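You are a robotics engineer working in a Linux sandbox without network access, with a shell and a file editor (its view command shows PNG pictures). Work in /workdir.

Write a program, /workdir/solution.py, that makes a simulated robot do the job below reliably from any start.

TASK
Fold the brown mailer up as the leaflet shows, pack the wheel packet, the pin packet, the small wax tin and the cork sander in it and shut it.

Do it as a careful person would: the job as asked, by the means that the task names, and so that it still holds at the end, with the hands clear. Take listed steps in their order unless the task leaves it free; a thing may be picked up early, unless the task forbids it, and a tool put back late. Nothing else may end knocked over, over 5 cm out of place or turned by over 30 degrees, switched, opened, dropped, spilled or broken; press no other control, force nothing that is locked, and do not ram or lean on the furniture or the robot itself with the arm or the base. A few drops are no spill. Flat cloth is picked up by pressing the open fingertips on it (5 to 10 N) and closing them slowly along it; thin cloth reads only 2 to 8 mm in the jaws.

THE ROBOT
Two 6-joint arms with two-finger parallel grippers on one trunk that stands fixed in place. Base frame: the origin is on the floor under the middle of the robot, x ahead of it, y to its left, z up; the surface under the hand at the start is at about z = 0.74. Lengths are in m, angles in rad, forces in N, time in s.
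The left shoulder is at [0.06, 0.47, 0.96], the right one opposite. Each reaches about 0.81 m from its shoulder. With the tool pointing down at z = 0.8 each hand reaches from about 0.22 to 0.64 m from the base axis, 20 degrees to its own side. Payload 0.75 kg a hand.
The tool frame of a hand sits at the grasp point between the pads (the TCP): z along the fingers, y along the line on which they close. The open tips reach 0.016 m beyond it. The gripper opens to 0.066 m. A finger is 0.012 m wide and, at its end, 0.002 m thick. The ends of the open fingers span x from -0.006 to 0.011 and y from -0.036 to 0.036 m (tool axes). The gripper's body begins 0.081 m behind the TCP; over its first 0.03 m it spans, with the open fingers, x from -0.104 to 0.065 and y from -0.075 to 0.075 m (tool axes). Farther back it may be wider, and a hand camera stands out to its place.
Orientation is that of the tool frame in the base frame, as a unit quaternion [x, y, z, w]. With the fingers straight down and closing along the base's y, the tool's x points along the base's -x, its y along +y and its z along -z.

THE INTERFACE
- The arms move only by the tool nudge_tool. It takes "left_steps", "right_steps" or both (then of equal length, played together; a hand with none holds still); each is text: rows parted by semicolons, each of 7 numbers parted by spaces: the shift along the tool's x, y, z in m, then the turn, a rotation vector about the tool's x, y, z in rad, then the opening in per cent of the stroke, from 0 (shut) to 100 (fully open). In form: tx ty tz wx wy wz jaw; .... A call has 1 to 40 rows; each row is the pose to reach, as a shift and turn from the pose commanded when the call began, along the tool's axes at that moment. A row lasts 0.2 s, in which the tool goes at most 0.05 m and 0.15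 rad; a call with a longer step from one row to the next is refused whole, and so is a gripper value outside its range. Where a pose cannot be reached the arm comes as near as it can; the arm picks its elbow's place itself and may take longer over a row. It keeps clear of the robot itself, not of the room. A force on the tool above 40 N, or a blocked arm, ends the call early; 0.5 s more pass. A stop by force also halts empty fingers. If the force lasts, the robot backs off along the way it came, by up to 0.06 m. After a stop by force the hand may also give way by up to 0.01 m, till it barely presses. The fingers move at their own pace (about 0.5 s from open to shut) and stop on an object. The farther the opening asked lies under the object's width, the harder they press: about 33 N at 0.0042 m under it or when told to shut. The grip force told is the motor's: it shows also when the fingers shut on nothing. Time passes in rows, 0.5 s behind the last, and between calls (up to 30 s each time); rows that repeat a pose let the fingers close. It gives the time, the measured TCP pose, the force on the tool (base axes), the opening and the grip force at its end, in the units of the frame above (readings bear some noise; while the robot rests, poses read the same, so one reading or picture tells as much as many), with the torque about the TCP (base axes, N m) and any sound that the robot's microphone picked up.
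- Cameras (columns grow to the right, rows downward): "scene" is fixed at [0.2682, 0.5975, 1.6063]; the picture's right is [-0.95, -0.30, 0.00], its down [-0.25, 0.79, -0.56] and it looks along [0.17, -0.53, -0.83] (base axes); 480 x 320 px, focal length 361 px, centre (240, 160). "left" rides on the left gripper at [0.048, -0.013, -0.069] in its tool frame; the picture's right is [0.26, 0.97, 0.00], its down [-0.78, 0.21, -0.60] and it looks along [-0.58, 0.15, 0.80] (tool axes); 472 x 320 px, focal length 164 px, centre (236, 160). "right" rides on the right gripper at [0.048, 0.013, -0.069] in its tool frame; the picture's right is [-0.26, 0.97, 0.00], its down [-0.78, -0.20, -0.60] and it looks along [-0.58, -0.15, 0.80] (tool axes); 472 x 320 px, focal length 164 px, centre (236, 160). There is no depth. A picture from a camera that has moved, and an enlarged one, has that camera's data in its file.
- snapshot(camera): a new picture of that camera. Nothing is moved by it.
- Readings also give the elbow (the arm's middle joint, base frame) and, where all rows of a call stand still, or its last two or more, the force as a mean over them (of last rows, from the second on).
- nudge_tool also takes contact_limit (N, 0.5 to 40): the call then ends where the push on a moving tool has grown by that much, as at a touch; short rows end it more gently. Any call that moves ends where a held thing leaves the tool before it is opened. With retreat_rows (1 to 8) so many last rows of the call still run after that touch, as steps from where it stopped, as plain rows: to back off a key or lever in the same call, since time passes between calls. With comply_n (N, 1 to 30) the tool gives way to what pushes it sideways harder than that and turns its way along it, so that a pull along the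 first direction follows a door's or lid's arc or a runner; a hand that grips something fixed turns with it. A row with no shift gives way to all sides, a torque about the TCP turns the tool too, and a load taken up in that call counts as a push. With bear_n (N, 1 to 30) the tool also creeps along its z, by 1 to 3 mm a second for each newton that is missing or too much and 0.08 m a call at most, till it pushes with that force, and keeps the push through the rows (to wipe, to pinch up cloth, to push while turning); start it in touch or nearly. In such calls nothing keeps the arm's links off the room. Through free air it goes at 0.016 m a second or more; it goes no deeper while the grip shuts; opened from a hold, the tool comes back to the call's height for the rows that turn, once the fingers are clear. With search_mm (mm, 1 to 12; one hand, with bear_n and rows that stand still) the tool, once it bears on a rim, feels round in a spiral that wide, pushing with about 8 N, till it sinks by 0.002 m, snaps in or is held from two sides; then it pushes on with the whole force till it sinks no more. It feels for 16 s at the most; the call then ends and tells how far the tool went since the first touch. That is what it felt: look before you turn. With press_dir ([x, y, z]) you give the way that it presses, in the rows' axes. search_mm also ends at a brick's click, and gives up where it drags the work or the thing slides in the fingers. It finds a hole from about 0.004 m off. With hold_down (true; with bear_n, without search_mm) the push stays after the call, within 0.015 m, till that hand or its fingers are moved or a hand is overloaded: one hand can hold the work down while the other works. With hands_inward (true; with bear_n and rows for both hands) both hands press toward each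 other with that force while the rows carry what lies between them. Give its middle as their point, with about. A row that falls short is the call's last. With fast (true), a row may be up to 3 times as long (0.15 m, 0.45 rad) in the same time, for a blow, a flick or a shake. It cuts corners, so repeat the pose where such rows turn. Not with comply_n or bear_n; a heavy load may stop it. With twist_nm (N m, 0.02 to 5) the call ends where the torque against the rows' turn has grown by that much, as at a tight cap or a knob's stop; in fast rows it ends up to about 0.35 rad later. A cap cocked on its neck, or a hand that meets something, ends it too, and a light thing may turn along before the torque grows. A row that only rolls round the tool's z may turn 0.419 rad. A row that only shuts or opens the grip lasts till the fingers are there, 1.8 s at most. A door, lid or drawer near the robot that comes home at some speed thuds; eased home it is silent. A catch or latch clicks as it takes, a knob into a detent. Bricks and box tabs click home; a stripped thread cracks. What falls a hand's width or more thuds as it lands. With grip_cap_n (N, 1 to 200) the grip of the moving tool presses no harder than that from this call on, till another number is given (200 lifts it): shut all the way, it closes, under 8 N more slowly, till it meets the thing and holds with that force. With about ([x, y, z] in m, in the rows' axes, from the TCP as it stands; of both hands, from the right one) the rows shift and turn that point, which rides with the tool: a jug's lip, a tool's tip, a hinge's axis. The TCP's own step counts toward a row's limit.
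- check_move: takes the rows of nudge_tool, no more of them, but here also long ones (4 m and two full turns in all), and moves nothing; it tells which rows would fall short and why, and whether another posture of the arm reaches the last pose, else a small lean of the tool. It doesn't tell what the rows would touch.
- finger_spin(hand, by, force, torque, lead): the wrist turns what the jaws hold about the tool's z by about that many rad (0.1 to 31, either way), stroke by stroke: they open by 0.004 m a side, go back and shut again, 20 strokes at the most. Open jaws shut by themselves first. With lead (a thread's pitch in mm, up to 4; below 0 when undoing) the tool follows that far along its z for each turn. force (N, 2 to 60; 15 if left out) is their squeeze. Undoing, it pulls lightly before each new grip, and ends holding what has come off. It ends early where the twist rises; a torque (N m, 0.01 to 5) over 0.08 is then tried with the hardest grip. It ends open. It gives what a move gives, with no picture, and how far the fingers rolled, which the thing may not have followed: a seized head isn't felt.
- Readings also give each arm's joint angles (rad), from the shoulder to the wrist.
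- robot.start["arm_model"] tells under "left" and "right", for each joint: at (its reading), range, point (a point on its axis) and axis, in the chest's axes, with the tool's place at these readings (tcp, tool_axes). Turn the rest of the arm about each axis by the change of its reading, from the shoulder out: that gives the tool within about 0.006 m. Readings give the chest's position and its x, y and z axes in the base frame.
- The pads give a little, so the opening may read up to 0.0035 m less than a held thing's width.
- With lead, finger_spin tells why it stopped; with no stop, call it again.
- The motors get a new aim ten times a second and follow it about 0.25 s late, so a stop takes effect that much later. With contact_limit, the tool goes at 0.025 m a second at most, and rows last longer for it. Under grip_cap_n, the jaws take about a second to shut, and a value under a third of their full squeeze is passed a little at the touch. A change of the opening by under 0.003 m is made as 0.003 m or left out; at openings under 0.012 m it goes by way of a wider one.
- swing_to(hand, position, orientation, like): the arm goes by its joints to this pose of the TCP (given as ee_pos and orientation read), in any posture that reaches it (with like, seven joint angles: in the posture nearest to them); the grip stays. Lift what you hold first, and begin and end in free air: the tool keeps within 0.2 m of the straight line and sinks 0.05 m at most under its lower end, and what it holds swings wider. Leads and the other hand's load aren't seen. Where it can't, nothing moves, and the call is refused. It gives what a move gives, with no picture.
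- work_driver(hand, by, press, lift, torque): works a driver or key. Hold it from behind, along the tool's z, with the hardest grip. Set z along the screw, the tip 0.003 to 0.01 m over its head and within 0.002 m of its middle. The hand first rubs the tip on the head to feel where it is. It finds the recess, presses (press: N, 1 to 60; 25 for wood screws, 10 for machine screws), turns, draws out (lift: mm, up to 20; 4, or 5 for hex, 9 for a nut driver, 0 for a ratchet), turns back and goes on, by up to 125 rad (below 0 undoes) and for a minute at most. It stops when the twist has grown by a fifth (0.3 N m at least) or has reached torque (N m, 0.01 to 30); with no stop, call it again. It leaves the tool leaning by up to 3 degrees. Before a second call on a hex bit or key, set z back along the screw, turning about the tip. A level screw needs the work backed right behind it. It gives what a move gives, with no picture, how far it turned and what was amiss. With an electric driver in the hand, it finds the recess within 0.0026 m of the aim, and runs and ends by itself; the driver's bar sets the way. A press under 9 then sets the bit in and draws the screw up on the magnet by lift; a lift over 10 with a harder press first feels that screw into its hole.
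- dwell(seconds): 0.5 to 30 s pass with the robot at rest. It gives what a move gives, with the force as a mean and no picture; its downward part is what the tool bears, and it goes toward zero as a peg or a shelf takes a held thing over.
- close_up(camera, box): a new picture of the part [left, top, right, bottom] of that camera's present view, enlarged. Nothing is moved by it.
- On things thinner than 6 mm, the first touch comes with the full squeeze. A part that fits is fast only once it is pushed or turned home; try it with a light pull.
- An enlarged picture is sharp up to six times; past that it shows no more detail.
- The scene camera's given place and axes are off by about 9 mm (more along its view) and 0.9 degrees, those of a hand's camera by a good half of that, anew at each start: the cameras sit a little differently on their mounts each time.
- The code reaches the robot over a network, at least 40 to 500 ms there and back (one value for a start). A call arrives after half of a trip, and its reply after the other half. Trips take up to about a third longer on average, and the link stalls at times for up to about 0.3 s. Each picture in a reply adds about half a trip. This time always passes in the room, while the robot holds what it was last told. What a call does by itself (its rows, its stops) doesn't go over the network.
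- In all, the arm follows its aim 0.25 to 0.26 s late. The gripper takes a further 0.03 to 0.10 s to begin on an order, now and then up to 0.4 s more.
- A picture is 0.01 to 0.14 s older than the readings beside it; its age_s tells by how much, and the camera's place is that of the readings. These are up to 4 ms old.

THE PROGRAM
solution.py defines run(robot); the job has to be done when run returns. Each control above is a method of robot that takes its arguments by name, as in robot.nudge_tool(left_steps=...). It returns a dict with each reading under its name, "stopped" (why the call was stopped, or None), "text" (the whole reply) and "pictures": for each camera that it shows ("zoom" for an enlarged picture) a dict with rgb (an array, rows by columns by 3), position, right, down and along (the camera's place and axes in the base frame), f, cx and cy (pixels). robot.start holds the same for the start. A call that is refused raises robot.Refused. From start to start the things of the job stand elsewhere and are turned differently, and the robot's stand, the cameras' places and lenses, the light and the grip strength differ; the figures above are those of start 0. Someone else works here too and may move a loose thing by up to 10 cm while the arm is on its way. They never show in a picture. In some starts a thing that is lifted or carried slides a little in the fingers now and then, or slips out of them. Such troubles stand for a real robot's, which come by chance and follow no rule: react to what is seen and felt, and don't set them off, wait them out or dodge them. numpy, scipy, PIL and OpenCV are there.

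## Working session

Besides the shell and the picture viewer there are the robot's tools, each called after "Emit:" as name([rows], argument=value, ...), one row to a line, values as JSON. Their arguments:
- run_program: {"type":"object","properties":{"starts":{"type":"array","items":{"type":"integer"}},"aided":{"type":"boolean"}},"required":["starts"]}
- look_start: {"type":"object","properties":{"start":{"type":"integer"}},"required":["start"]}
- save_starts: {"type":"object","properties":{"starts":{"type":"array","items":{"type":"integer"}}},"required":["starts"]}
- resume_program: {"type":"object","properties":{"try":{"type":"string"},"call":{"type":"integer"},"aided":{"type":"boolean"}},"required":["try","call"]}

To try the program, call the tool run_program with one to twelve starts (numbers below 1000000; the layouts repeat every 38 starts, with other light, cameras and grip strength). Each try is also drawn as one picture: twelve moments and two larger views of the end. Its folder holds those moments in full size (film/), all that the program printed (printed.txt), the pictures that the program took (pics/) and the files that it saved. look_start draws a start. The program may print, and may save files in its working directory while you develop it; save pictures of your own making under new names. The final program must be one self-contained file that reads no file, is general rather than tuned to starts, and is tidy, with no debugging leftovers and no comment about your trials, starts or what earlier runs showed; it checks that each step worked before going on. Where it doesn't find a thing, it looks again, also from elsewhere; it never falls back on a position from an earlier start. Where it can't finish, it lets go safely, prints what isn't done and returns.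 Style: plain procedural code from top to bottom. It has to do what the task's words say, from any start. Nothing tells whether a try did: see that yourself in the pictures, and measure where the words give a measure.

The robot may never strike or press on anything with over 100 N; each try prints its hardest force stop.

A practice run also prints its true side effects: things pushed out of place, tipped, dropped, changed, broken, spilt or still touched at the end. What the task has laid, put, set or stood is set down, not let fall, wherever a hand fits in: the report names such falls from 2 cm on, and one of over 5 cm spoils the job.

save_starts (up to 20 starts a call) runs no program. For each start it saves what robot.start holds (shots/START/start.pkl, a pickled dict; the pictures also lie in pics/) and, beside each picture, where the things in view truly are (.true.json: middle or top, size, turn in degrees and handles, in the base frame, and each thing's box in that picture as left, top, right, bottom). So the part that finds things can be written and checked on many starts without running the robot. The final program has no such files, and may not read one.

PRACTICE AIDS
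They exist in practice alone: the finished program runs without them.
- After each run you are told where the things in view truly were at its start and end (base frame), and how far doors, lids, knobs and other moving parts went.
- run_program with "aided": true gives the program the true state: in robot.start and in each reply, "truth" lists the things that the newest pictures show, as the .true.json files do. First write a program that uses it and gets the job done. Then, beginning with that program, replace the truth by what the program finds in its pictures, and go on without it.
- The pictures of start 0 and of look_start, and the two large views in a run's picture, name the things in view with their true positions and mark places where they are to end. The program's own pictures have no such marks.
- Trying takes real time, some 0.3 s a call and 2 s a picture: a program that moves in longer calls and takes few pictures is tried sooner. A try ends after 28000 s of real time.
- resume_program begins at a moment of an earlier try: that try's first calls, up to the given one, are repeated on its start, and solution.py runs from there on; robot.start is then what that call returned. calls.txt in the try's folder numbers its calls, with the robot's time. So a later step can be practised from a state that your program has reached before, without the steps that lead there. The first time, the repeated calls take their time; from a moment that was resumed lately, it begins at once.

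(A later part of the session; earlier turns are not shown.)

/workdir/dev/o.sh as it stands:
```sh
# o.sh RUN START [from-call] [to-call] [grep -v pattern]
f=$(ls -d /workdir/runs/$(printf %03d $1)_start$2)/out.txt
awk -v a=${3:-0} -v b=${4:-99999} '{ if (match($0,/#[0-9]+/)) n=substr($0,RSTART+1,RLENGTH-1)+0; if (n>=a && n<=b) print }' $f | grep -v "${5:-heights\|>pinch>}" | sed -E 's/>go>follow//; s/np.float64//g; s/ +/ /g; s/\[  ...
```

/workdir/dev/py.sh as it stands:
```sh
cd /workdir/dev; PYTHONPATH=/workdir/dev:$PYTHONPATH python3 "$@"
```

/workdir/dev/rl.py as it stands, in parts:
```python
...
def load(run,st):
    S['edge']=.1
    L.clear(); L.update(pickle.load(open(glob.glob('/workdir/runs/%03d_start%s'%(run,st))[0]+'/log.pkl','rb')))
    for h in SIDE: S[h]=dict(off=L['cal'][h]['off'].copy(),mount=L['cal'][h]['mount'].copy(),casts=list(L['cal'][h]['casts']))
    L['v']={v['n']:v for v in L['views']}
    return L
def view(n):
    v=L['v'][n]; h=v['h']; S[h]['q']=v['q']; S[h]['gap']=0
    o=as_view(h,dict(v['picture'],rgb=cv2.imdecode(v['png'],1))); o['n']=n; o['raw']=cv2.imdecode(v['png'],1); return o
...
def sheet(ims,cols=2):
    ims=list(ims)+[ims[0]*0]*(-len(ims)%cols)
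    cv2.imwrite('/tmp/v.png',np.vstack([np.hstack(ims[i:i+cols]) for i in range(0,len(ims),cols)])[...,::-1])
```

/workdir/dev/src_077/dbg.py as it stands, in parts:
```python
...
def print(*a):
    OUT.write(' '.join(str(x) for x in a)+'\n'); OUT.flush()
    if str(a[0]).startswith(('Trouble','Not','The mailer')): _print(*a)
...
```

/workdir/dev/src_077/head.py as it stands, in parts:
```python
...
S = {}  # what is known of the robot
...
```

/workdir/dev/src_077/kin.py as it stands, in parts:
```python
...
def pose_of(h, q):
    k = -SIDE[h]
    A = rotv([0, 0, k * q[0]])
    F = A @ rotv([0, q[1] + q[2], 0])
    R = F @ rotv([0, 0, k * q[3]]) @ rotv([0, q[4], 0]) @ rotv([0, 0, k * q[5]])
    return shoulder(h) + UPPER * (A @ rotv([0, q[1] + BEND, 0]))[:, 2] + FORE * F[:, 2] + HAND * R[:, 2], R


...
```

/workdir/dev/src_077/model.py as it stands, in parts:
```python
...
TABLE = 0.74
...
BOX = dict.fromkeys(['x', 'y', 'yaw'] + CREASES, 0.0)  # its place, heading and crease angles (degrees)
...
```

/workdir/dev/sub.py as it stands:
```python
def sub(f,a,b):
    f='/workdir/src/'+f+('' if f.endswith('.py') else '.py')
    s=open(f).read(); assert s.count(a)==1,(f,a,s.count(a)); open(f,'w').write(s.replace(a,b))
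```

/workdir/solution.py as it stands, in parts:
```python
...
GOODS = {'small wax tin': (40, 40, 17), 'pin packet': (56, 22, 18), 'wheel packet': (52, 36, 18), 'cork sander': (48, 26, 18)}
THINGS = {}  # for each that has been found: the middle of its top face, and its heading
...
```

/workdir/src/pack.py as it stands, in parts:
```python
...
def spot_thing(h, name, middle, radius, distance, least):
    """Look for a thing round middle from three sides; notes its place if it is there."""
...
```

```bash
cd /workdir && W=190 dev/o.sh 81 14 380 500 | grep -v "travel\|>land\|gaze" | head -60
```

```text
 #380 pinch>grip l [28.9 -57.2 43.1] F2,2,3 g2.3 | box -1 -5 -0 y1 t0 
 #381 pinch>grip l [28.9 -57.2 43.1] F2,2,4 g2.3 | box -1 -5 -0 y1 t0 
 #382 lead>follow l [-115.9 -55.9 133.1] F4,-4,3 g2.7 | box -82 -4 96 y-10 t75 back=80 earFL=87 outerL=72 
 #383 lead>follow l [30.1 -55.7 47.7] F-3,-4,3 g2.3 | box -4 -3 7 y1 t4 outerR=4 earFL=81 
 #384 lead>follow l [31.3 -54.1 46.9] F-1,-5,2 g2.3 | box -2 -3 6 y1 t3 back=82 earBR=-22 
 #385 carry>follow l [19.2 -64.5 47.4] F1,4,-2 g2.3 | box -3 -8 5 y-9 t2 outerR=2 
 #386 let_go>grip l [30.2 -53.7 47.5] F0,0,0 g25.4 | box -1 -2 -0 y0 t0 outerR=1 
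 #387 let_go>away l [63.2 -53.8 86.8] F0,-1,-3 g25.4 | box -1 -2 -0 y0 t0 
#393 LOOK ok (995, 18) 0.414 0.309 -124.3 | box 0 -6 -0 y0 t0 outerL=25(24)
#393 STEP finish_side -1 (0.41, 0.31, -124)
 #401 hold_down>press>follow r [189.8 0.2 6.2] F-17,-5,19 g65.9 | box 2 -6 -0 y1 t0 
 #402 hold_down>press>bear>follow r [189.9 0.2 6.1] F11,1,22 g65.9 | box 3 -6 -0 y1 t0 
#408 LOOK ok (968, 34) 0.414 0.307 -124.0 | box 1 -6 1 y1 t0 
 #411 roll_side>approach l [-236.2 24.4 21.7] F8,-6,2 g12.1 | box 1 -6 1 y1 t0 
 #412 roll_side>approach l [-217.6 24.8 22.7] F-8,7,-3 g12.1 | box 1 -6 1 y1 t0 
 #413 roll_side>approach l [-203.5 25.4 18.5] F-7,5,-4 g12.1 | box 1 -6 1 y1 t0 
 #414 roll_side>approach l [-203. 25.4 16.6] F-3,2,0 g12.1 | box 1 -6 1 y1 t0 
 #415 roll_side>follow l [-78.5 46.2 37.3] F0,1,0 g40.2 | box 1 -6 1 y-0 t0 earBL=90 innerL=67 topL=70 outerL=90 earFL=90 
 #416 squeeze_side>follow l [-84.7 44.6 24.7] F-1,2,4 g24.6 | box 1 -6 -0 y-0 t0 innerL=89 topL=76 
 #417 squeeze_side>grip l [-84.6 44.4 24.6] F-1,3,3 g24.6 | box 1 -6 -0 y-0 t0 
 #418 squeeze_side>follow l [-89.4 46.5 29.7] F6,-2,0 g10.9 | box -0 -5 3 y-0 t1 innerL=111 topL=69 
 #419 squeeze_side>grip l [-89.4 46.9 30. ] F6,-2,0 g10.9 | box -0 -5 3 y-0 t1 
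 #420 squeeze_side>follow l [-90.5 45.6 26.2] F6,-2,3 g8.6 | box -0 -6 2 y-0 t1 innerR=2 innerL=115 topL=65 outerR=-4 
 #421 squeeze_side>press>follow l [-91.3 41.9 26. ] F-2,8,1 g8.6 | box -1 -9 2 y1 t1 
 #422 squeeze_side>press>bear>follow l [-92.1 44.1 21.6] F0,2,11 g11.7 | box -1 -7 -0 y1 t0 innerL=113 topL=67 outerR=-0 
 #423 squeeze_side>press>follow l [-92.2 43.9 21.7] F-3,5,14 g11.7 | box -1 -7 -0 y1 t0 
 #424 squeeze_side>press>bear>follow l [-92.3 42.3 21.2] F12,-1,30 g9.0 | box -2 -7 8 y1 t4 innerR=8 topL=69 topR=4 outerR=-16 
 #425 squeeze_side>press>follow l [-92.8 41. 21.9] F0,13,11 g8.6 | box -2 -8 8 y1 t4 
 #426 squeeze_side>press>bear>follow l [-94.3 41.4 15.9] F-1,0,15 g12.1 | box -3 -8 -0 y1 t0 innerR=0 topR=-0 outerR=-0 
 #427 squeeze_side>press>follow l [-94.2 41.2 15.8] F-3,4,17 g12.1 | box -3 -8 -0 y1 t0 
 #428 squeeze_side>press>bear>follow l [-93.6 42.1 21.8] F16,1,35 g9.7 | box -3 -9 12 y-0 t6 innerR=11 innerL=108 topL=71 topR=6 outerR=-24 
 #429 squeeze_side>press>follow l [-93.5 41.5 22.4] F4,18,15 g9.7 | box -3 -9 13 y-0 t7 
 #430 squeeze_side>press>bear>follow l [-97.8 39.4 13.1] F0,-2,21 g12.9 | box -7 -9 -0 y-0 t0 innerR=0 innerL=105 topL=76 topR=-0 outerR=-0 
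 #431 squeeze_side>press>follow l [-97.8 39.3 13.1] F-1,-2,24 g12.5 | box -7 -9 -0 y-0 t0 
 #432 squeeze_side>press>bear>follow l [-97.2 40.7 14.9] F2,0,8 g9.7 | box -7 -9 4 y-0 t2 innerR=2 topR=3 outerR=-7 row 8 (left): the force on the tool passed its limit at 40 N (the readings
 #433 squeeze_side>press>bear>follow>settle l [-97.2 40.8 15.1] F1,0,11 g9.4 | box -7 -9 3 y-0 t1 outerR=-5 
Trouble: the force on the tool passed its limit at 40 N (the readings are from after the stop); the commanded pose is now the measured one
 #435 draw_back>grip l [-98.2 41.6 16.4] F0,-1,7 g21.5 | box -8 -10 3 y-0 t1 
 #436 draw_back>away l [-95.5 3.7 69.1] F-2,2,-4 g21.5 | box -8 -10 2 y-0 t1 
 #439 draw_back>grip r [184.3 -3.5 6.6] F0,0,5 g65.9 | box -8 -10 2 y-0 t1 
 #440 draw_back>away r [214.3 3.9 70.7] F-10,-2,-3 g65.9 | box -4 -10 2 y-0 t1 
#447 LOOK BAD (937, 14) 0.414 0.313 -124.2 | box 0 -7 2 y0 t1 flap=-11(0) topL=68(74) earFL=81(90)
#450 LOOK ok (1403, 65) 0.414 0.314 -124.1 | box 2 -6 2 y0 t1 
 #457 hold_down>press>follow r [188.2 -1.3 6.5] F-3,-1,15 g65.9 | box 1 -7 2 y0 t1 
 #458 hold_down>press>bear>follow r [188. -1.3 6.3] F10,1,21 g65.9 | box 1 -7 2 y0 t1 
#464 LOOK ok (941, 54) 0.414 0.313 -124.2 | box 0 -7 2 y0 t1 topL=54(74)
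 #467 approach l [-68.9 41.1 77.1] F0,1,2 g49.1 | box 0 -7 2 y0 t1 
 #468 approach l [-70.8 44.3 51.1] F1,-2,3 g49.1 | box 0 -7 2 y0 t1 
 #469 approach l [-71.5 43.3 29.2] F1,-3,2 g49.1 | box 0 -7 2 y0 t1 
 #470 approach l [-70.9 43.3 28.3] F0,1,0 g49.1 | box 0 -7 2 y0 t1 
 #471 squeeze_side>follow l [-84.3 43.5 24.6] F-2,2,1 g26.1 | box 1 -7 1 y0 t0 innerR=0 topL=74 topR=1 outerR=-2 
 #472 squeeze_side>grip l [-83.9 43.2 24.2] F-1,1,2 g26.1 | box 1 -7 1 y0 t0 
 #473 squeeze_side>follow l [-89.1 43.2 30.4] F6,-3,1 g11.3 | box 1 -7 1 y0 t0 innerL=112 topL=68 outerR=0 
 #474 squeeze_side>grip l [-89.1 43.3 30.5] F5,-2,0 g11.3 | box 1 -7 1 y0 t0 
 #475 squeeze_side>follow l [-89.1 43.9 29.7] F4,-2,4 g8.6 | box 1 -7 2 y0 t1 outerR=-5 
 #476 squeeze_side>press>follow l [-89.1 43.8 29.7] F3,1,13 g8.6 | box 1 -7 2 y0 t1 innerR=2 
 #477 squeeze_side>press>bear>follow l [-90. 45.2 24.8] F0,-1,12 g11.7 | box 1 -7 -0 y0 t0 innerR=0 innerL=110 topL=70 outerR=-0 
 #478 squeeze_side>press>follow l [-90.1 44.9 24.7] F0,4,14 g11.7 | box 1 -7 -0 y0 t0 
 #479 squeeze_side>press>bear>follow l [-90.4 41.3 21.5] F10,3,30 g9.0 | box 1 -7 9 y0 t5 innerR=8 topR=5 outerR=-17 
 #480 squeeze_side>press>follow l [-90.4 40.8 22.3] F4,9,13 g8.6 | box -0 -8 9 y0 t5 innerL=114 topL=66 
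```

```bash
cd /workdir && cat > dev/sq.py <<'E'
import sys,glob,re
for run in sys.argv[1:]:
  for d in sorted(glob.glob('/workdir/runs/%03d_start*'%int(run))):
    L=open(d+'/out.txt').read().split('\n'); st={}; cur=None; outs=[]
    for l in L:
        for k,v in re.findall(r'(\w+)=(-?\d+)(?![\d(])',l) if l.startswith('  #') else []: st[k]=int(v)
        if 'STEP finish_side' in l: s='L' if 'side -1' in l else 'R'; cur=[d[-11:].split('/')[-1]+s]; outs.append(cur)
        elif ' STEP ' in l: cur=None
        if cur is None: continue
        m=re.search(r'\[\s*(\S+)\s+(\S+)\s+(\S+?)\s*\] F(\S+) g(\S+)(?: \| box (\S+) (\S+) (\S+) y\S+ t(\d+))?',l)
        if 'roll_side>follow' in l: cur.append('b%d f%d e%s,%s |'%(st.get('back',0),st.get('front',0),m[6],m[7]))
        if 'squeeze_side>press>bear>follow l' in l or ('squeeze_side>follow l' in l and float(m[5])<14): cur.append('%d/z%.0f/t%s%s'%(st.get('top'+s,0),float(m[3]),m[9],'*'*l.count('click')))
        if 'press_tabs' in l and 'click' in l: cur.append('P'+'*'*l.count('click'))
    for c in outs: print(' '.join(c)[:170])
E
python3 dev/sq.py 79 80 81
```

```text
079_start0L b84 f89 e-2,-8 | 70/z32/t0 70/z33/t1 70/z31/t1 80/z29/t0**
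079_start0R b88 f89 e4,5 | 68/z37/t2 66/z33/t1 79/z28/t0 79/z27/t0
079_start1L b83 f90 e-3,-0 | 70/z30/t0 70/z30/t1 80/z28/t0**
079_start1R b88 f90 e2,-0 | 70/z32/t1 70/z29/t0 80/z27/t0**
079_start2L b82 f90 e5,4 | 65/z32/t1 60/z31/t1 70/z29/t0 72/z27/t1 78/z21/t0 82/z21/t4**
079_start2R b88 f90 e-6,-1 | 70/z34/t1 70/z32/t0 80/z29/t0**
079_start3L b86 f90 e-4,-1 | 69/z33/t1 69/z31/t1 80/z29/t0**
079_start3R b88 f90 e3,-1 | 70/z32/t0 70/z30/t0 80/z28/t0**
079_start45L b87 f89 e4,-1 | 70/z34/t0 68/z33/t1 81/z31/t0**
079_start45R b88 f89 e-4,2 | 70/z31/t1 70/z30/t0 80/z27/t0**
079_start5L b84 f90 e-0,-5 | 70/z33/t0 70/z31/t1 81/z29/t0**
079_start5R b88 f90 e1,4 | 70/z33/t1 70/z30/t0 80/z27/t0**
079_start6L b84 f89 e4,5 | 73/z33/t0 73/z32/t1 82/z29/t0**
079_start6R b88 f89 e-4,-2 | 70/z34/t1 70/z30/t0 80/z27/t0
080_start10L b83 f89 e-3,-1 | 68/z32/t1 62/z30/t1 69/z28/t0 70/z27/t1 78/z24/t0 80/z22/t1**
080_start10R b89 f89 e4,0 | 71/z33/t1 69/z31/t0 79/z29/t0 79/z28/t0
080_start11L b82 f89 e-1,7 | 71/z31/t1 67/z28/t1 74/z24/t0 68/z22/t3 70/z17/t0 75/z22/t7 79/z14/t0 79/z21/t6**
080_start11R b88 f90 e-1,-7 | 70/z33/t1 70/z30/t0 80/z27/t0**
080_start12L b85 f89 e-1,-1 | 71/z33/t0 69/z32/t1 80/z30/t0**
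080_start12R b88 f89 e-0,2 | 70/z33/t1 70/z30/t0 80/z28/t0**
080_start13L b85 f90 e1,8 | 69/z33/t1 67/z32/t1 80/z29/t0**
080_start13R b88 f90 e-3,-6 | 69/z31/t1 69/z29/t0 80/z27/t0**
080_start15L b84 f90 e-1,-4 | 74/z33/t0 74/z32/t1 81/z29/t0**
080_start15R b88 f90 e3,2 | 70/z32/t0 70/z31/t0 80/z29/t0**
080_start16L b86 f89 e1,4 | 72/z33/t0 72/z31/t1 81/z29/t0**
080_start16R b89 f89 e-1,-4 | 70/z33/t1 70/z29/t0 80/z26/t0**
080_start17L b86 f90 e1,-2 | 69/z33/t0 69/z32/t1 80/z29/t0**
080_start17R b88 f90 e-0,2 | 70/z33/t0 70/z31/t0 80/z29/t0**
080_start42L b84 f90 e-2,-3 | 68/z32/t0 68/z33/t0 68/z32/t1 80/z26/t0**
080_start42R b88 f90 e1,-1 | 70/z32/t1 70/z29/t0 81/z25/t0**
080_start8L b82 f90 e-4,6 | 72/z32/t1 68/z30/t1 80/z28/t0**
080_start8R b89 f90 e2,-6 | 70/z33/t1 70/z31/t0 80/z28/t0**
081_start14L b82 f88 e1,-6 | 69/z30/t1 65/z26/t1 67/z22/t0 69/z21/t4 69/z16/t0 71/z22/t6 76/z13/t0 76/z15/t2 68/z30/t0 68/z30/t1 70/z25/t0 70/z22/t5 69/z16/t0 71/z14/t0 b
081_start20L b86 f90 e-4,-5 | 70/z34/t0 70/z33/t1 80/z30/t0**
081_start20R b88 f90 e5,3 | 70/z32/t1 70/z30/t0 80/z26/t0
081_start21L b86 f88 e-1,-13 | 70/z32/t1 70/z31/t1 81/z28/t0**
081_start21R b88 f90 e3,12 | 69/z32/t1 69/z30/t0 80/z28/t0**
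081_start23L b82 f88 e-3,6 | 66/z31/t1 61/z29/t1 70/z26/t0 72/z23/t1 78/z19/t0 81/z20/t4**
081_start23R b88 f89 e-0,-7 | 70/z31/t0 70/z29/t0 80/z27/t0**
081_start24L b84 f90 e1,-6 | 70/z33/t1 67/z30/t1 80/z28/t0**
081_start24R b88 f90 e1,6 | 70/z34/t0 68/z33/t0 80/z31/t0**
081_start29L b85 f90 e-2,-5 | 70/z33/t1 70/z31/t1 80/z29/t0**
081_start29R b88 f91 e1,2 | 69/z32/t1 69/z30/t0 80/z27/t0**
081_start30L b81 f90 e-1,-2 | 69/z32/t1 64/z29/t1 77/z27/t0 80/z24/t1**
081_start30R b89 f90 e2,2 | 70/z33/t0 70/z31/t0 80/z29/t0**
081_start33L b84 f89 e4,-3 | 70/z33/t0 70/z32/t1 81/z30/t0**
081_start33R b88 f89 e-2,5 | 71/z32/t1 71/z30/t0 80/z28/t0**
081_start35L b85 f90 e3,4 | 70/z32/t1 70/z30/t1 81/z26/t0**
081_start35R b88 f90 e-4,-2 | 70/z32/t0 70/z30/t0 80/z27/t0**
081_start37L b86 f89 e0,-7 | 70/z32/t0 70/z31/t1 81/z28/t0**
081_start37R b88 f89 e2,6 | 70/z33/t1 70/z30/t0 80/z27/t0**
```

```bash
cd /workdir && grep -l set_upright runs/07[5-9]_*/out.txt runs/08*/out.txt; for f in $(grep -l set_upright runs/07[5-9]_*/out.txt runs/08*/out.txt | head -8); do echo == $f; grep "set_upright" $f | sed -E 's/ +/ /g' | cut -c1-150 | grep "back=\|earB\|stop\|row" | head -8; done; for d in runs/08[01]_start*; do awk '/STEP finish_side -1/{f=1} f&&/LOOK/{print FILENAME, $0; exit}' $d/out.txt | cut -c1-140; done | head -5
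```

```text
runs/076_start36/out.txt
runs/077_start26/out.txt
runs/077_start36/out.txt
runs/077_start7/out.txt
runs/077_start9/out.txt
runs/078_start7/out.txt
runs/079_start0/out.txt
runs/079_start3/out.txt
runs/079_start45/out.txt
runs/079_start5/out.txt
runs/079_start6/out.txt
runs/080_start12/out.txt
runs/080_start13/out.txt
runs/080_start15/out.txt
runs/080_start16/out.txt
runs/080_start17/out.txt
runs/080_start42/out.txt
runs/081_start20/out.txt
runs/081_start21/out.txt
runs/081_start24/out.txt
runs/081_start29/out.txt
runs/081_start33/out.txt
runs/081_start35/out.txt
runs/081_start37/out.txt
== runs/076_start36/out.txt
 #514 set_upright>bend>lead>follow l [-93. 26.2 41.2] F0,0,4 g2.0 | box 4 6 1 y-0 t0 earBL=87 outerL=26 back=92 
 #515 set_upright>bend>lead>follow l [-92.9 31.2 45.1] F1,-1,-2 g2.0 | box 3 7 1 y-0 t0 back=87 
 #516 set_upright>let_go>grip l [-94.9 32.4 46.8] F0,0,-2 g23.9 | box 3 7 1 y-0 t0 earBL=82 
 #1088 set_upright>approach>travel l [-67.3 34.9 126.1] F0,0,3 g29.8 | box 7 7 1 y-1 t0 earBL=93 
 #1090 set_upright>approach>go>follow l [-81.5 47.5 56. ] F0,-9,16 g31.2 | box 7 7 1 y-1 t0 earBL=82 back=70 
 #1091 set_upright>pinch>grip l [-81.7 48.9 54.5] F1,-8,12 g0.0 | box 6 19 1 y-4 t0 earBL=93 back=81 
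 #1126 set_upright>approach>go>follow l [-80.6 39.2 49.2] F1,-8,8 g30.4 | box 5 13 1 y-2 t0 earBL=83 back=89 
 #1127 set_upright>pinch>grip l [-81.1 39.8 48.4] F1,-6,6 g0.0 | box 4 21 1 y-4 t0 earBL=95 back=92 
== runs/077_start26/out.txt
 #452 set_upright>bend>lead>follow l [-91.2 25. 39.9] F-1,3,1 g1.7 | box -2 -1 1 y-0 t0 earBL=88 outerL=27 back=92 
 #453 set_upright>bend>lead>follow l [-90.9 29.1 44.2] F-1,0,-2 g1.7 | box -2 -1 1 y-0 t0 back=87 
 #454 set_upright>let_go>grip l [-91.2 31. 45.4] F0,0,-2 g23.8 | box -2 -1 1 y-0 t0 earBL=82 
== runs/077_start36/out.txt
 #379 set_upright>pinch>grip l [-92.7 33.6 44.5] F-2,1,1 g2.1 | box 7 6 1 y-0 t0 earBL=82 
 #381 set_upright>bend>lead>follow l [-90. 23.9 39.4] F0,2,1 g2.0 | box 7 6 1 y-0 t0 earBL=87 outerL=26 
 #383 set_upright>let_go>grip l [-91.9 29.7 44.9] F0,-1,-2 g23.9 | box 7 6 1 y-0 t0 earBL=81 
== runs/077_start7/out.txt
 #409 set_upright>pinch>grip l [-95.6 36.5 45.9] F2,-5,3 g1.9 | box 5 1 1 y-1 t0 earBL=78 
 #411 set_upright>bend>lead>follow l [-91.9 26.2 41.8] F0,3,0 g1.9 | box 5 -1 1 y0 t0 earBL=87 outerL=21 earFL=81 
 #412 set_upright>bend>lead>follow l [-91.4 29.2 44.4] F0,0,-2 g1.9 | box 5 -2 1 y0 t0 back=87 
 #413 set_upright>let_go>grip l [-92. 29.5 45.2] F0,0,-3 g23.9 | box 5 -2 1 y0 t0 earBL=81 
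 #534 set_upright>bend>lead>follow l [-92. 26.4 39.8] F-1,3,2 g2.2 | box 5 0 1 y0 t0 earBL=86 
 #535 set_upright>bend>lead>follow l [-90.9 30. 43. ] F0,-1,-3 g1.9 | box 5 0 1 y0 t0 earBL=88 back=87 
 #536 set_upright>let_go>grip l [-91.2 30.7 44.1] F0,0,-2 g23.9 | box 5 0 1 y0 t0 earBL=81 
 #603 set_upright>bend>lead>follow l [-91.5 23.4 39.9] F-2,4,2 g2.2 | box 5 -1 2 y-0 t1 earBL=87 
== runs/077_start9/out.txt
 #409 set_upright>bend>lead>follow l [-92.7 27.2 42.5] F0,2,6 g1.9 | box 0 -3 1 y1 t0 earBL=86 outerL=19 back=92 
 #410 set_upright>bend>lead>follow l [-91.3 31.4 44.8] F0,-1,0 g1.8 | box 0 -3 1 y-0 t0 earBL=88 outerL=26 back=86 
 #411 set_upright>let_go>grip l [-92. 32.5 45.4] F0,0,-1 g23.8 | box 0 -3 1 y-0 t0 earBL=80 
== runs/078_start7/out.txt
 #404 set_upright>approach>travel l [-107.4 34. 180. ] F-3,6,0 g29.5 | box 5 1 1 y-1 t0 earBR=-18 earFR=-28 earBL=80 
 #412 set_upright>bend>lead>follow l [-91.6 29. 43.7] F0,0,4 g2.2 | box 5 1 1 y-1 t0 earBL=87 outerL=21 earFL=81 
 #413 set_upright>bend>lead>follow l [-91.3 30.8 45.4] F-1,0,0 g1.9 | box 5 -1 1 y0 t0 back=88 
 #414 set_upright>let_go>grip l [-91.7 30.9 45.7] F0,1,-2 g23.9 | box 5 -1 1 y0 t0 earBL=81 
== runs/079_start0/out.txt
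 #395 set_upright>bend>lead>follow l [-90.7 25.2 41.5] F0,1,5 g1.9 | box -2 -8 1 y1 t0 earBL=88 outerL=25 
 #396 set_upright>bend>lead>follow l [-90.5 29.6 44. ] F1,-2,-3 g1.9 | box -2 -8 1 y1 t0 back=87 
 #397 set_upright>let_go>grip l [-92.6 31.8 46.6] F0,0,-3 g23.7 | box -2 -8 1 y1 t0 earBL=80 
== runs/079_start3/out.txt
 #448 set_upright>bend>lead>follow l [-90.9 27.6 41.1] F0,3,5 g1.8 | box -4 -1 1 y0 t0 earBL=88 outerL=26 earFL=81 back=92 
 #449 set_upright>bend>lead>follow l [-91. 31. 44.8] F0,-1,-2 g1.8 | box -3 -1 1 y0 t0 back=86 
 #450 set_upright>let_go>grip l [-91.2 31.8 45.2] F0,0,-2 g23.8 | box -3 -1 1 y0 t0 earBL=81 
runs/080_start10/out.txt #382 LOOK ok (999, 21) 0.413 0.310 -124.0 | box -3 -1 1 y-0 t0 earBR=-17(-23)
runs/080_start11/out.txt #408 LOOK ok (959, 29) 0.413 0.309 -124.1 | box -1 7 1 y0 t0 
runs/080_start12/out.txt #379 LOOK ok (923, 54) 0.415 0.310 -123.8 | box -1 -1 1 y-0 t0 earBR=4(-22)
runs/080_start13/out.txt #601 LOOK ok (1057, 57) 0.413 0.308 -123.7 | box 1 8 1 y-1 t0 
runs/080_start15/out.txt #406 LOOK ok (978, 26) 0.415 0.311 -123.4 | box -2 -4 1 y0 t0 
```

```bash
cd /workdir && cat > /tmp/b.py <<'E'
import pickle,glob,re
for d in sorted(glob.glob('/workdir/runs/0[78][019]_start*')):
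    if int(d.split('/')[-1][:3])<79: continue
    L=pickle.load(open(d+'/log.pkl','rb')); st=L['states']; V={v['n']:v for v in L['views']}
    out=open(d+'/out.txt').read(); n=int(re.search(r'#(\d+) STEP finish_side',out)[1]) if 'STEP finish_side' in out else None
    if n is None: continue
    ks=[k for k in sorted(st) if k>n][:1]
    tr=[v['truth']['back']['now'] for v in L['views'] if v['n']<=ks[0] and 'back' in v['truth']][-1]
    pk=[int(x) for x in re.findall(r'lift_wall.* back=(\d+)',out)]
    print(d[-11:],'%.1f(%.1f)'%(st[ks[0]]['BOX']['back'],tr),'earB %.0f'%st[ks[0]]['BOX']['earBL'],end=' ; ')
E
python3 /tmp/b.py
```

```text
/079_start0 80.7(80.5) earB 79 ; /079_start1 82.5(82.1) earB 81 ; /079_start2 82.5(81.7) earB 79 ; /079_start3 81.2(81.0) earB 81 ; 079_start45 81.5(81.7) earB 82 ; /079_start5 81.2(81.2) earB 79 ; /079_start6 81.4(80.5) earB 80 ; 080_start10 83.7(82.6) earB 79 ; 080_start11 82.2(80.6) earB 81 ; 080_start12 80.6(80.0) earB 81 ; 080_start13 81.4(81.0) earB 79 ; 080_start15 81.5(80.6) earB 80 ; 080_start16 80.9(80.3) earB 81 ; 080_start17 80.7(80.0) earB 81 ; 080_start42 80.2(79.9) earB 79 ; /080_start8 82.2(82.0) earB 80 ; 081_start14 82.7(82.0) earB 80 ; 081_start20 81.5(81.3) earB 81 ; 081_start21 82.0(80.8) earB 82 ; 081_start23 82.5(82.1) earB 80 ; 081_start24 81.9(81.5) earB 79 ; 081_start29 80.1(80.4) earB 79 ; 081_start30 82.8(82.4) earB 79 ; 081_start33 80.6(80.0) earB 80 ; 081_start35 80.1(80.2) earB 81 ; 081_start37 80.6(80.0) earB 80 ; 
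```

```bash
cd /workdir && cat > /tmp/e.py <<'E'
from sub import sub
sub('work',"            if BOX['back'] < 82:","            if BOX['back'] < 86:")
E
dev/py.sh /tmp/e.py; W=170 dev/o.sh 81 29 842 1335 | grep "MATCH\|LOOK\|move_thing\|Trouble\|cork" | head -40
```

```text
#842 MATCH wheel packet 3 120 0.72 [403.7 306.5 758. ] 70 err [2.7 -3.5 -3. ] -5
#842 MATCH wheel packet 3 120 0.44 [401.7 310.5 774. ] 80 err [0.7 0.5 13. ] 5
#842 MATCH wheel packet 3 10 0.93 [402.7 307.5 761. ] 74 err [1.7 -2.5 0. ] -0
#842 STEP pack cork sander
#852 MATCH cork sander 3 200 0.45 [422. -114. 758.] 170 err [ 4. 0. -16.] -4
#852 MATCH cork sander 3 200 0.60 [416. -118. 774.] 170 err [-2. -4. 0.] -4
#852 MATCH cork sander 3 10 0.72 [416. -118. 774.] 174 err [-2. -4. 0.] 0
#852 MATCH small wax tin 3 14 0.22 [409. -118. 774.] 0 err [ 30. -499. 13.] 7
#861 MATCH cork sander 3 120 0.47 [420. -116. 758.] 170 err [ 2. -2. -16.] -4
#861 MATCH cork sander 3 120 0.60 [416. -118. 774.] 170 err [-2. -4. 0.] -4
#861 MATCH cork sander 3 10 0.74 [416. -118. 774.] 174 err [-2. -4. 0.] 0
#861 MATCH small wax tin 3 14 0.19 [409. -118. 774.] 0 err [ 30. -499. 13.] 7
#868 MATCH cork sander 1 30 0.61 [419. -119. 774.] 174 err [ 1. -5. 0.] 0
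 #869 move_thing r [-436. -138.7 45.6] F-5,2,1 g45.8 | box 2 2 1 y-0 t0 
 #870 move_thing r [-433.8 -142.8 26.3] F-4,2,2 g39.9 | box 2 2 1 y-0 t0 
 #871 move_thing>grip r [-433.6 -143. 25.5] F-5,3,1 g25.2 | box 2 2 1 y-0 t0 
 #872 move_thing>grip r [-433.4 -143.2 25.5] F-4,2,1 g25.2 | box 2 2 1 y-0 t0 
 #873 move_thing>follow r [-252.8 20.1 52.1] F-12,1,0 g25.2 | box 2 2 1 y-0 t0 cork =[-252. 22. 51.] y-135 t1 
 #874 move_thing>follow r [-251. 18.3 10. ] F1,0,5 g25.2 | box 2 2 1 y-0 t0 cork =[-250. 20. 9.] y-135 t0 
 #875 move_thing>grip r [-251. 18.5 9.8] F4,0,0 g32.1 | box 2 2 1 y-0 t0 
 #876 move_thing>away r [-263.3 25.3 87.5] F11,0,-2 g32.1 | box 2 2 1 y-0 t0 
#887 MATCH cork sander 3 120 0.24 [306. 104. 758.] 40 err [-2. 1. 0.] -5
#887 MATCH cork sander 3 120 0.11 [308. 108. 774.] 40 err [0. 5. 16.] -5
#887 MATCH cork sander 3 10 0.25 [306. 103. 758.] 44 err [-2. -0. 0.] -0
#897 MATCH cork sander 3 200 0.09 [308. 70. 758.] 0 err [0. -33. 0.] -45
#897 MATCH cork sander 3 200 0.12 [324. 66. 774.] 20 err [16. -37. 16.] -25
#897 MATCH cork sander 3 10 0.12 [320. 76. 758.] 29 err [12. -27. 0.] -16
#907 MATCH cork sander 3 200 0.28 [350. 322. 758.] 80 err [42. 219. 0.] 35
#907 MATCH cork sander 3 200 0.34 [366. 312. 774.] 70 err [58. 209. 16.] 25
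#907 MATCH cork sander 3 10 0.30 [369. 316. 761.] 78 err [61. 213. 3.] 32
#907 MATCH small wax tin 3 14 0.00 [369. 316. 761.] 0 err [-10. -65. 0.] 7
#916 MATCH cork sander 3 120 0.40 [371. 374. 758.] 160 err [63. 271. 0.] -65
#916 MATCH cork sander 3 120 0.35 [373. 372. 774.] 170 err [65. 269. 16.] -55
#916 MATCH cork sander 3 10 0.41 [371. 372. 761.] 169 err [63. 269. 3.] -56
#916 MATCH small wax tin 3 14 0.85 [380. 377. 761.] 0 err [1. -4. 0.] 7
#926 MATCH cork sander 3 200 0.08 [224. -100. 758.] 80 err [ -84. -203. 0.] 35
#926 MATCH cork sander 3 200 0.08 [230. -106. 774.] 80 err [ -78. -209. 16.] 35
#926 MATCH cork sander 3 10 0.11 [228. -105. 774.] 88 err [ -80. -208. 16.] 42
#936 MATCH cork sander 3 200 0.34 [408. 306. 758.] 70 err [100. 203. 0.] 25
#936 MATCH cork sander 3 200 0.31 [406. 312. 774.] 70 err [98. 209. 16.] 25
```

```bash
cd /workdir && W=170 dev/o.sh 81 23 649 835 | grep "MATCH\|LOOK\|move_thing.*grip\|Trouble\|small" | head -40; echo;  W=170 dev/o.sh 81 30 736 830 | grep "MATCH\|LOOK\|move_thing.*grip\|Trouble" | head -20; cat dev/rl.py
```

```text
#649 LOOK ok (804, 13) 0.390 0.341 -285.2 | box 0 -7 -0 y0 t0 
#649 STEP pack small wax tin
#659 MATCH small wax tin 3 200 0.43 [258. -160. 757.] 0 err [-20. 7. -17.] 89
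#659 MATCH small wax tin 3 200 0.32 [270. -164. 773.] 0 err [-8. 3. -1.] 89
#659 MATCH small wax tin 3 10 0.45 [258. -161. 757.] 0 err [-20. 6. -17.] 89
#659 MATCH cork sander 3 14 0.23 [254. -162. 757.] 90 err [-25. 77. -17.] -79
#668 MATCH small wax tin 3 120 0.39 [256. -161. 757.] 0 err [-22. 6. -17.] 89
#668 MATCH small wax tin 3 120 0.32 [258. -165. 773.] 0 err [-20. 2. -1.] 89
#668 MATCH small wax tin 3 10 0.34 [259. -164. 773.] 0 err [-19. 3. -1.] 89
#678 MATCH small wax tin 3 200 0.09 [352. 316. 757.] 0 err [74. 483. -17.] 89
#678 MATCH small wax tin 3 200 0.10 [358. 310. 773.] 0 err [80. 477. -1.] 89
#678 MATCH small wax tin 3 10 0.10 [355. 315. 760.] 0 err [77. 482. -14.] 89
#688 MATCH small wax tin 3 200 0.20 [268. -232. 757.] 0 err [-10. -65. -17.] 89
#688 MATCH small wax tin 3 200 0.18 [260. -170. 773.] 0 err [-18. -3. -1.] 89
#688 MATCH small wax tin 3 10 0.19 [269. -239. 773.] 0 err [ -9. -72. -1.] 89
#698 MATCH small wax tin 3 200 0.15 [398. 166. 757.] 0 err [120. 333. -17.] 89
#698 MATCH small wax tin 3 200 0.16 [462. 460. 773.] 0 err [184. 627. -1.] 89
#698 MATCH small wax tin 3 10 0.09 [471. 461. 757.] 0 err [193. 628. -17.] 89
#708 MATCH small wax tin 3 200 0.41 [258. -164. 757.] 0 err [-20. 3. -17.] 89
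#708 MATCH small wax tin 3 200 0.48 [272. -166. 773.] 0 err [-6. 1. -1.] 89
#708 MATCH small wax tin 3 10 0.55 [271. -167. 773.] 0 err [-7. 0. -1.] 89
#708 MATCH cork sander 3 14 0.22 [265. -160. 773.] 90 err [-14. 79. -1.] -79
#717 MATCH small wax tin 3 120 0.37 [263. -161. 757.] 0 err [-15. 6. -17.] 89
#717 MATCH small wax tin 3 120 0.33 [259. -163. 773.] 0 err [-19. 4. -1.] 89
#717 MATCH small wax tin 3 10 0.36 [260. -164. 773.] 0 err [-18. 3. -1.] 89
#717 MATCH cork sander 3 14 0.33 [254. -162. 773.] 170 err [-25. 77. -1.] 1
#723 MATCH small wax tin 1 30 0.76 [274. -164. 773.] 0 err [-4. 3. -1.] 89
#732 MATCH small wax tin 3 120 0.38 [336. -160. 757.] 0 err [ 58. 7. -17.] 89
#732 MATCH small wax tin 3 120 0.31 [326. -160. 773.] 0 err [48. 7. -1.] 89
#732 MATCH small wax tin 3 10 0.29 [327. -160. 773.] 0 err [49. 7. -1.] 89
#741 MATCH small wax tin 3 200 0.39 [258. -162. 757.] 0 err [-20. 5. -17.] 89
#741 MATCH small wax tin 3 200 0.29 [270. -166. 773.] 0 err [-8. 1. -1.] 89
#741 MATCH small wax tin 3 10 0.22 [267. -164. 773.] 0 err [-11. 3. -1.] 89
#741 MATCH cork sander 3 14 0.20 [254. -157. 773.] 90 err [-25. 82. -1.] -79
#750 MATCH small wax tin 3 120 0.37 [257. -162. 757.] 0 err [-21. 5. -17.] 89
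#750 MATCH small wax tin 3 120 0.32 [259. -164. 773.] 0 err [-19. 3. -1.] 89
#750 MATCH small wax tin 3 10 0.39 [256. -162. 757.] 0 err [-22. 5. -17.] 89
#750 MATCH cork sander 3 14 0.32 [250. -162. 757.] 0 err [-29. 77. -17.] 11
#756 MATCH small wax tin 1 30 0.90 [274. -168. 757.] 0 err [ -4. -1. -17.] 89
#765 MATCH small wax tin 3 120 0.35 [256. -162. 757.] 0 err [-22. 5. -17.] 89

#736 MATCH pin packet 3 120 0.43 [355.3 321.6 758. ] 70 err [1.3 -3.4 -3. ] -4
#736 MATCH pin packet 3 120 0.28 [357.3 327.6 774. ] 80 err [3.3 2.6 13. ] 6
#736 MATCH pin packet 3 10 0.56 [354.3 321.6 761. ] 74 err [0.3 -3.4 0. ] 0
#746 MATCH wheel packet 3 200 0.70 [368. -192. 758.] 90 err [ 3. -1. -16.] 2
#746 MATCH wheel packet 3 200 0.77 [366. -192. 774.] 90 err [ 1. -1. 0.] 2
#746 MATCH wheel packet 3 10 0.83 [366. -192. 774.] 88 err [ 1. -1. 0.] 0
#755 MATCH wheel packet 3 120 0.62 [368. -190. 758.] 90 err [ 3. 1. -16.] 2
#755 MATCH wheel packet 3 120 0.79 [366. -194. 774.] 90 err [ 1. -3. 0.] 2
#755 MATCH wheel packet 3 10 0.86 [366. -193. 774.] 88 err [ 1. -2. 0.] 0
#761 MATCH wheel packet 1 30 0.89 [366. -194. 774.] 88 err [ 1. -3. 0.] 0
 #764 move_thing>grip r [-519.9 -128. 22.8] F0,0,2 g34.7 | box 2 1 -0 y0 t0 
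 #765 move_thing>grip r [-520. -128.1 22.8] F0,0,6 g34.7 | box 2 1 -0 y0 t0 
 #768 move_thing>grip r [-253.5 8.2 6.7] F-2,0,0 g41.7 | box 2 1 -0 y0 t0 
#780 MATCH wheel packet 3 120 0.71 [310. 96. 758.] 40 err [2. -3. 0.] -4
#780 MATCH wheel packet 3 120 0.37 [310. 102. 774.] 40 err [2. 3. 16.] -4
#780 MATCH wheel packet 3 10 0.89 [309. 96. 758.] 43 err [1. -3. 0.] -1
#783 MATCH wheel packet 1 30 0.89 [309. 96. 758.] 43 err [1. -3. 0.] -1
 #786 move_thing>grip l [-257.7 11.4 5.6] F1,1,1 g0.0 | box 2 1 -0 y0 t0 
 #787 move_thing>grip l [-257.7 11.4 5.4] F1,1,1 g58.3 | box 2 1 -0 y0 t0 
#795 LOOK ok (798, 5) 0.388 0.341 -286.1 | box 2 1 -0 y0 t0 
"""offline harness for src: load(run,start) -> L ; view(n)"""
import sys,pickle,glob,numpy as np,cv2
src=''.join(open('/workdir/src/%s.py'%f).read() for f in 'head kin arm model sight goods roam work pack lid main'.split())
exec(compile(src,'src','exec'),globals())
np.set_printoptions(precision=2,suppress=True,linewidth=200)
SHORT={'front wall':'front','back wall':'back','lid':'lid','tuck flap':'flap'}
L={}
def load(run,st):
    S['edge']=.1
    L.clear(); L.update(pickle.load(open(glob.glob('/workdir/runs/%03d_start%s'%(run,st))[0]+'/log.pkl','rb')))
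    for h in SIDE: S[h]=dict(off=L['cal'][h]['off'].copy(),mount=L['cal'][h]['mount'].copy(),casts=list(L['cal'][h]['casts']))
    L['v']={v['n']:v for v in L['views']}
    return L
def view(n):
    v=L['v'][n]; h=v['h']; S[h]['q']=v['q']; S[h]['gap']=0
    o=as_view(h,dict(v['picture'],rgb=cv2.imdecode(v['png'],1))); o['n']=n; o['raw']=cv2.imdecode(v['png'],1); return o
def state(n):
    s=L['states'][n]; BOX.update(s['BOX']); THINGS.clear(); THINGS.update(s['THINGS']); LOCKED.clear(); LOCKED.update(s.get('LOCKED',()))
    import copy
    for k,v in s['S'].items(): S[k]=copy.deepcopy(v)
def draw(v,k=2,mode='rgb',text=''):
    im=np.uint8(np.clip(v['rgb']*150/np.percentile(v['rgb'],75),0,255)) if mode=='rgb' else np.uint8(np.dstack([np.clip(v['card'],0,1)*200,np.clip(-v['card'],0,1)*140,v['table']*50]))
    im=cv2.resize(im,None,fx=k,fy=k,interpolation=cv2.INTER_CUBIC); at,axes=camera(v)
    for o,(M,t) in zip(OUTLINES,placed()):
        X=(o@M.T+t-at)@axes
        if X[:,2].min()>.02: cv2.polylines(im,[np.int32(((pixels(v,X)+.5)*k-.5)*16)],True,(255,255,0),1,cv2.LINE_AA,4)
    cv2.putText(im,'%s %s'%(v['n'],text),(4,16),0,.55,(255,255,255),1); return im
def sheet(ims,cols=2):
    ims=list(ims)+[ims[0]*0]*(-len(ims)%cols)
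    cv2.imwrite('/tmp/v.png',np.vstack([np.hstack(ims[i:i+cols]) for i in range(0,len(ims),cols)])[...,::-1])
```

```bash
cd /workdir && cat > /tmp/v1.py <<'E'
from rl import *
ims=[]
for run,st,a,b in ((81,29,877,887),(81,23,660,668)):
    load(run,st)
    for n in L['v']:
        if a<=n<=b:
            v=view(n); im=np.uint8(np.clip(v['raw'],0,255)).copy(); cs,_=cv2.findContours(v['table'],cv2.RETR_LIST,cv2.CHAIN_APPROX_NONE); cv2.drawContours(im,cs,-1,(255,0,255),1); ims.append(im)
sheet(ims,3)
E
dev/py.sh /tmp/v1.py
```

```text
(no output)
```

View /tmp/v.png

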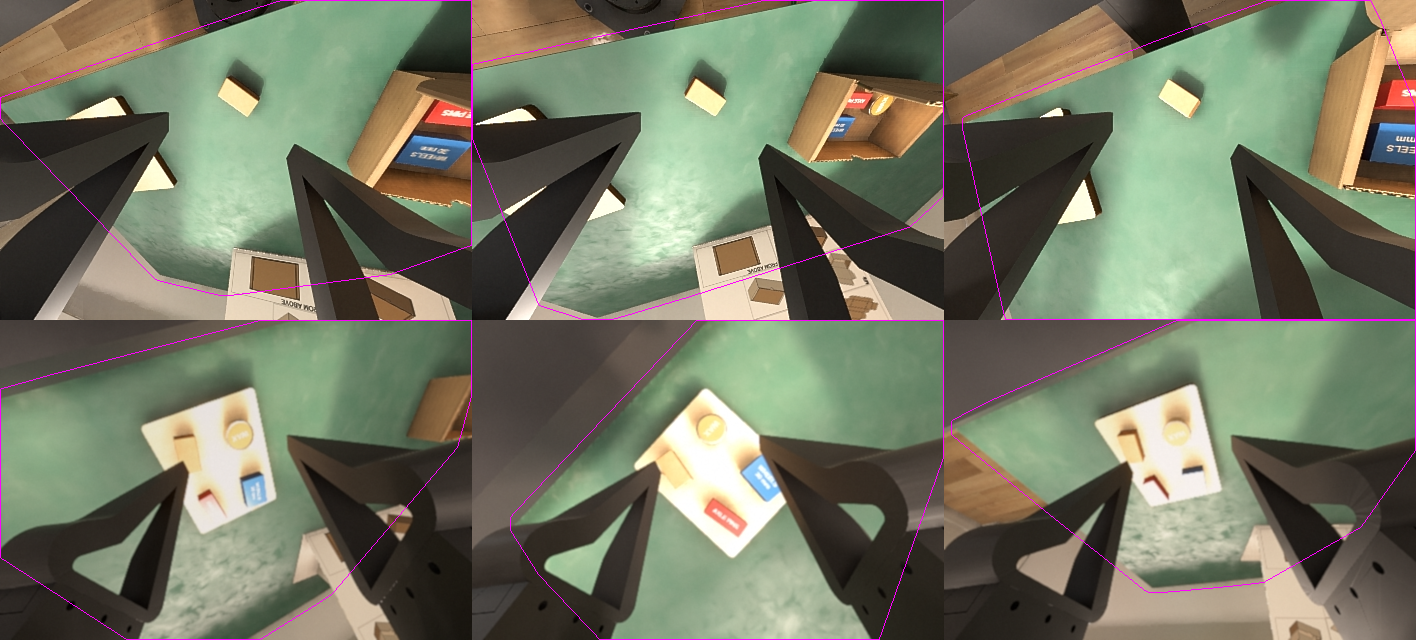

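```bash
cd /workdir && cat > dev/gset.py <<'E'
"""collect triples of spot_thing views with the true goods -> /workdir/dev/gset.pkl (index only)"""
from rl import *
import re,os
out=[]
for d in sorted(glob.glob('/workdir/runs/0*_start*')):
    run=int(d.split('/')[-1][:3]); st=d.split('start')[-1]
    if run<77 or not os.path.exists(d+'/log.pkl'): continue
    load(run,st); V=[v for v in L['views']]
    txt=open(d+'/out.txt').read(); known={}
    ends={int(n):(name,int(k),int(r)) for n,name,k,r in re.findall(r'#(\d+) MATCH ([a-z ]+) ([23]) (120|200)',txt)}
    for i,v in enumerate(V):
        known.update({k:t for k,t in v['truth'].items() if k in GOODS})
        if v['n'] in ends:
            name,k,r=ends[v['n']]; vs=V[i-k+1:i+1]
            seen={n:sum(n in w['truth'] for w in vs) for n in GOODS}
            h=v['h']; ray=[s for s in L['states'].values()][0]['S'][h]
            p,R=pose_of(h,v['q']+S[h]['off']); at=p+R@ray['lens']; dd=R@ray['ray']; T=at+dd*(.76-at[2])/dd[2]
            out.append(dict(run=run,st=st,ns=[w['n'] for w in vs],name=name,r=r,T=T,truth=dict(known),seen=seen,box=v['box']))
pickle.dump(out,open('/workdir/dev/gset.pkl','wb')); print(len(out),len({(o['run'],o['st']) for o in out}))
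E
dev/py.sh gset.py
cat > dev/gev.py <<'E'
"""gev.py [part n] : evaluates the matcher as spot_thing uses it"""
from rl import *
import time
G=pickle.load(open('/workdir/dev/gset.pkl','rb')); part,parts=int(sys.argv[1]),int(sys.argv[2]); res=[]; cur=None
keys=sorted({(o['run'],o['st']) for o in G})[part::parts]
for o in G:
    if (o['run'],o['st']) not in keys or (o['r']==200 and 'wide' not in sys.argv): continue
    if cur!=(o['run'],o['st']): cur=o['run'],o['st']; load(*cur)
    BOX.update(o['box']); views=[view(n) for n in o['ns']]
    globals()['park']=lambda h:0; it=iter([[v] for v in views]+[[]]*9); globals()['gaze']=lambda *a:next(it)
    name=o['name']; log=[]; m0=match_thing
    def spy(*a): r=m0(*a); log.append(r); return r
    globals()['match_thing']=spy; THINGS.clear(); S['spots']=0
    ok=spot_thing('left',name,np.array([*o['T'][:2],TABLE]),o['r'],.23,.35); globals()['match_thing']=m0
    t=o['truth'].get(name); sc,pl,yw=log[2]
    there=t is not None and o['seen'][name]>0 and np.abs(np.array(t['centre'])-o['T'])[:2].max()<o['r']/1000-.005
    e=(pl-t['centre'])*1000-[0,0,9] if t else np.zeros(3)+999
    res.append(dict(k=(cur,o['ns'][-1]),name=name,ok=ok,there=there,sc=sc,e=e,rival=log[3][0] if len(log)>3 else 0,r=o['r']))
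pickle.dump(res,open('/tmp/gev%d.pkl'%part,'wb'))
E
cat > dev/gev.sh <<'E'
cd /workdir; (dev/py.sh gev.py 0 2 $1 & dev/py.sh gev.py 1 2 $1; wait)
python3 - <<'P'
import pickle,numpy as np
R=sum([pickle.load(open('/tmp/gev%d.pkl'%k,'rb')) for k in (0,1)],[])
for name in sorted({r['name'] for r in R}):
    A=[r for r in R if r['name']==name]; good=[r for r in A if np.hypot(*r['e'][:2])<14 and abs(r['e'][2])<6]; bad=[r for r in A if not any(r is g for g in good)]
    print(name,len(A),'good',len(good),'accepted',sum(r['ok'] for r in good),'scores',np.round(np.percentile([r['sc'] for r in good],[0,5,25,50]),2))
    print('   low:',[(r['k'][0][1],r['k'][1],round(r['sc'],2),round(r['rival'],2)) for r in good if r['sc']<.42 or not r['ok']][:10])
    print('   wrong:',[(r['k'][0][1],r['k'][1],round(r['sc'],2),'ACC' if r['ok'] else '', 'there' if r['there'] else '',np.int32(r['e']).tolist()) for r in bad if r['ok'] or r['there']][:12])
P
E
time bash dev/gev.sh
```

```text
507 28Traceback (most recent call last):
  File "/workdir/dev/gev.py", line 14, in <module>
    ok=spot_thing('left',name,np.array([*o['T'][:2],TABLE]),o['r'],.23,.35); globals()['match_thing']=m0
  File "src", line 1274, in spot_thing
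  File "src", line 728, in park
  File "src", line 721, in lift_off
KeyError: 'pressing'
Traceback (most recent call last):
  File "/workdir/dev/gev.py", line 14, in <module>
    ok=spot_thing('left',name,np.array([*o['T'][:2],TABLE]),o['r'],.23,.35); globals()['match_thing']=m0
  File "src", line 1274, in spot_thing
  File "src", line 728, in park
  File "src", line 721, in lift_off
KeyError: 'pressing'
Traceback (most recent call last):
  File "<stdin>", line 2, in <module>
FileNotFoundError: [Errno 2] No such file or directory: '/tmp/gev0.pkl'

real	0m0.794s
user	0m1.313s
sys	0m0.165s
```

```bash
cd /workdir && sed -i "s/globals()\['\([a-z_]*\)'\]=/rl.\1=/g; s/^import time/import time,rl/" dev/gev.py && time bash dev/gev.sh
```

```text
cork sander 98 good 88 accepted 85 scores [0.19 0.58 0.73 0.86]
   low: [('29', 887, np.float32(0.25), 0), ('29', 1046, np.float32(0.26), 0), ('29', 1137, np.float32(0.19), 0), ('29', 1309, np.float32(0.37), np.float32(0.23))]
   wrong: [('29', 1260, np.float32(0.08), '', 'there', [-94, 50, 0])]
pin packet 84 good 84 accepted 84 scores [0.49 0.53 0.57 0.83]
   low: []
   wrong: []
small wax tin 92 good 87 accepted 87 scores [0.41 0.64 0.8  0.9 ]
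   low: [('29', 677, np.float32(0.41), np.float32(0.13))]
   wrong: [('23', 668, np.float32(0.34), '', 'there', [-19, 2, 0]), ('23', 717, np.float32(0.36), 'ACC', 'there', [-18, 3, 0]), ('23', 732, np.float32(0.27), '', 'there', [50, 6, 0]), ('23', 750, np.float32(0.34), '', 'there', [-18, 2, 0]), ('23', 765, np.float32(0.35), '', 'there', [-18, 2, 0])]
wheel packet 86 good 86 accepted 86 scores [0.8  0.84 0.87 0.89]
   low: []
   wrong: []
real	1m45.861s
user	3m21.774s
sys	0m0.472s
```

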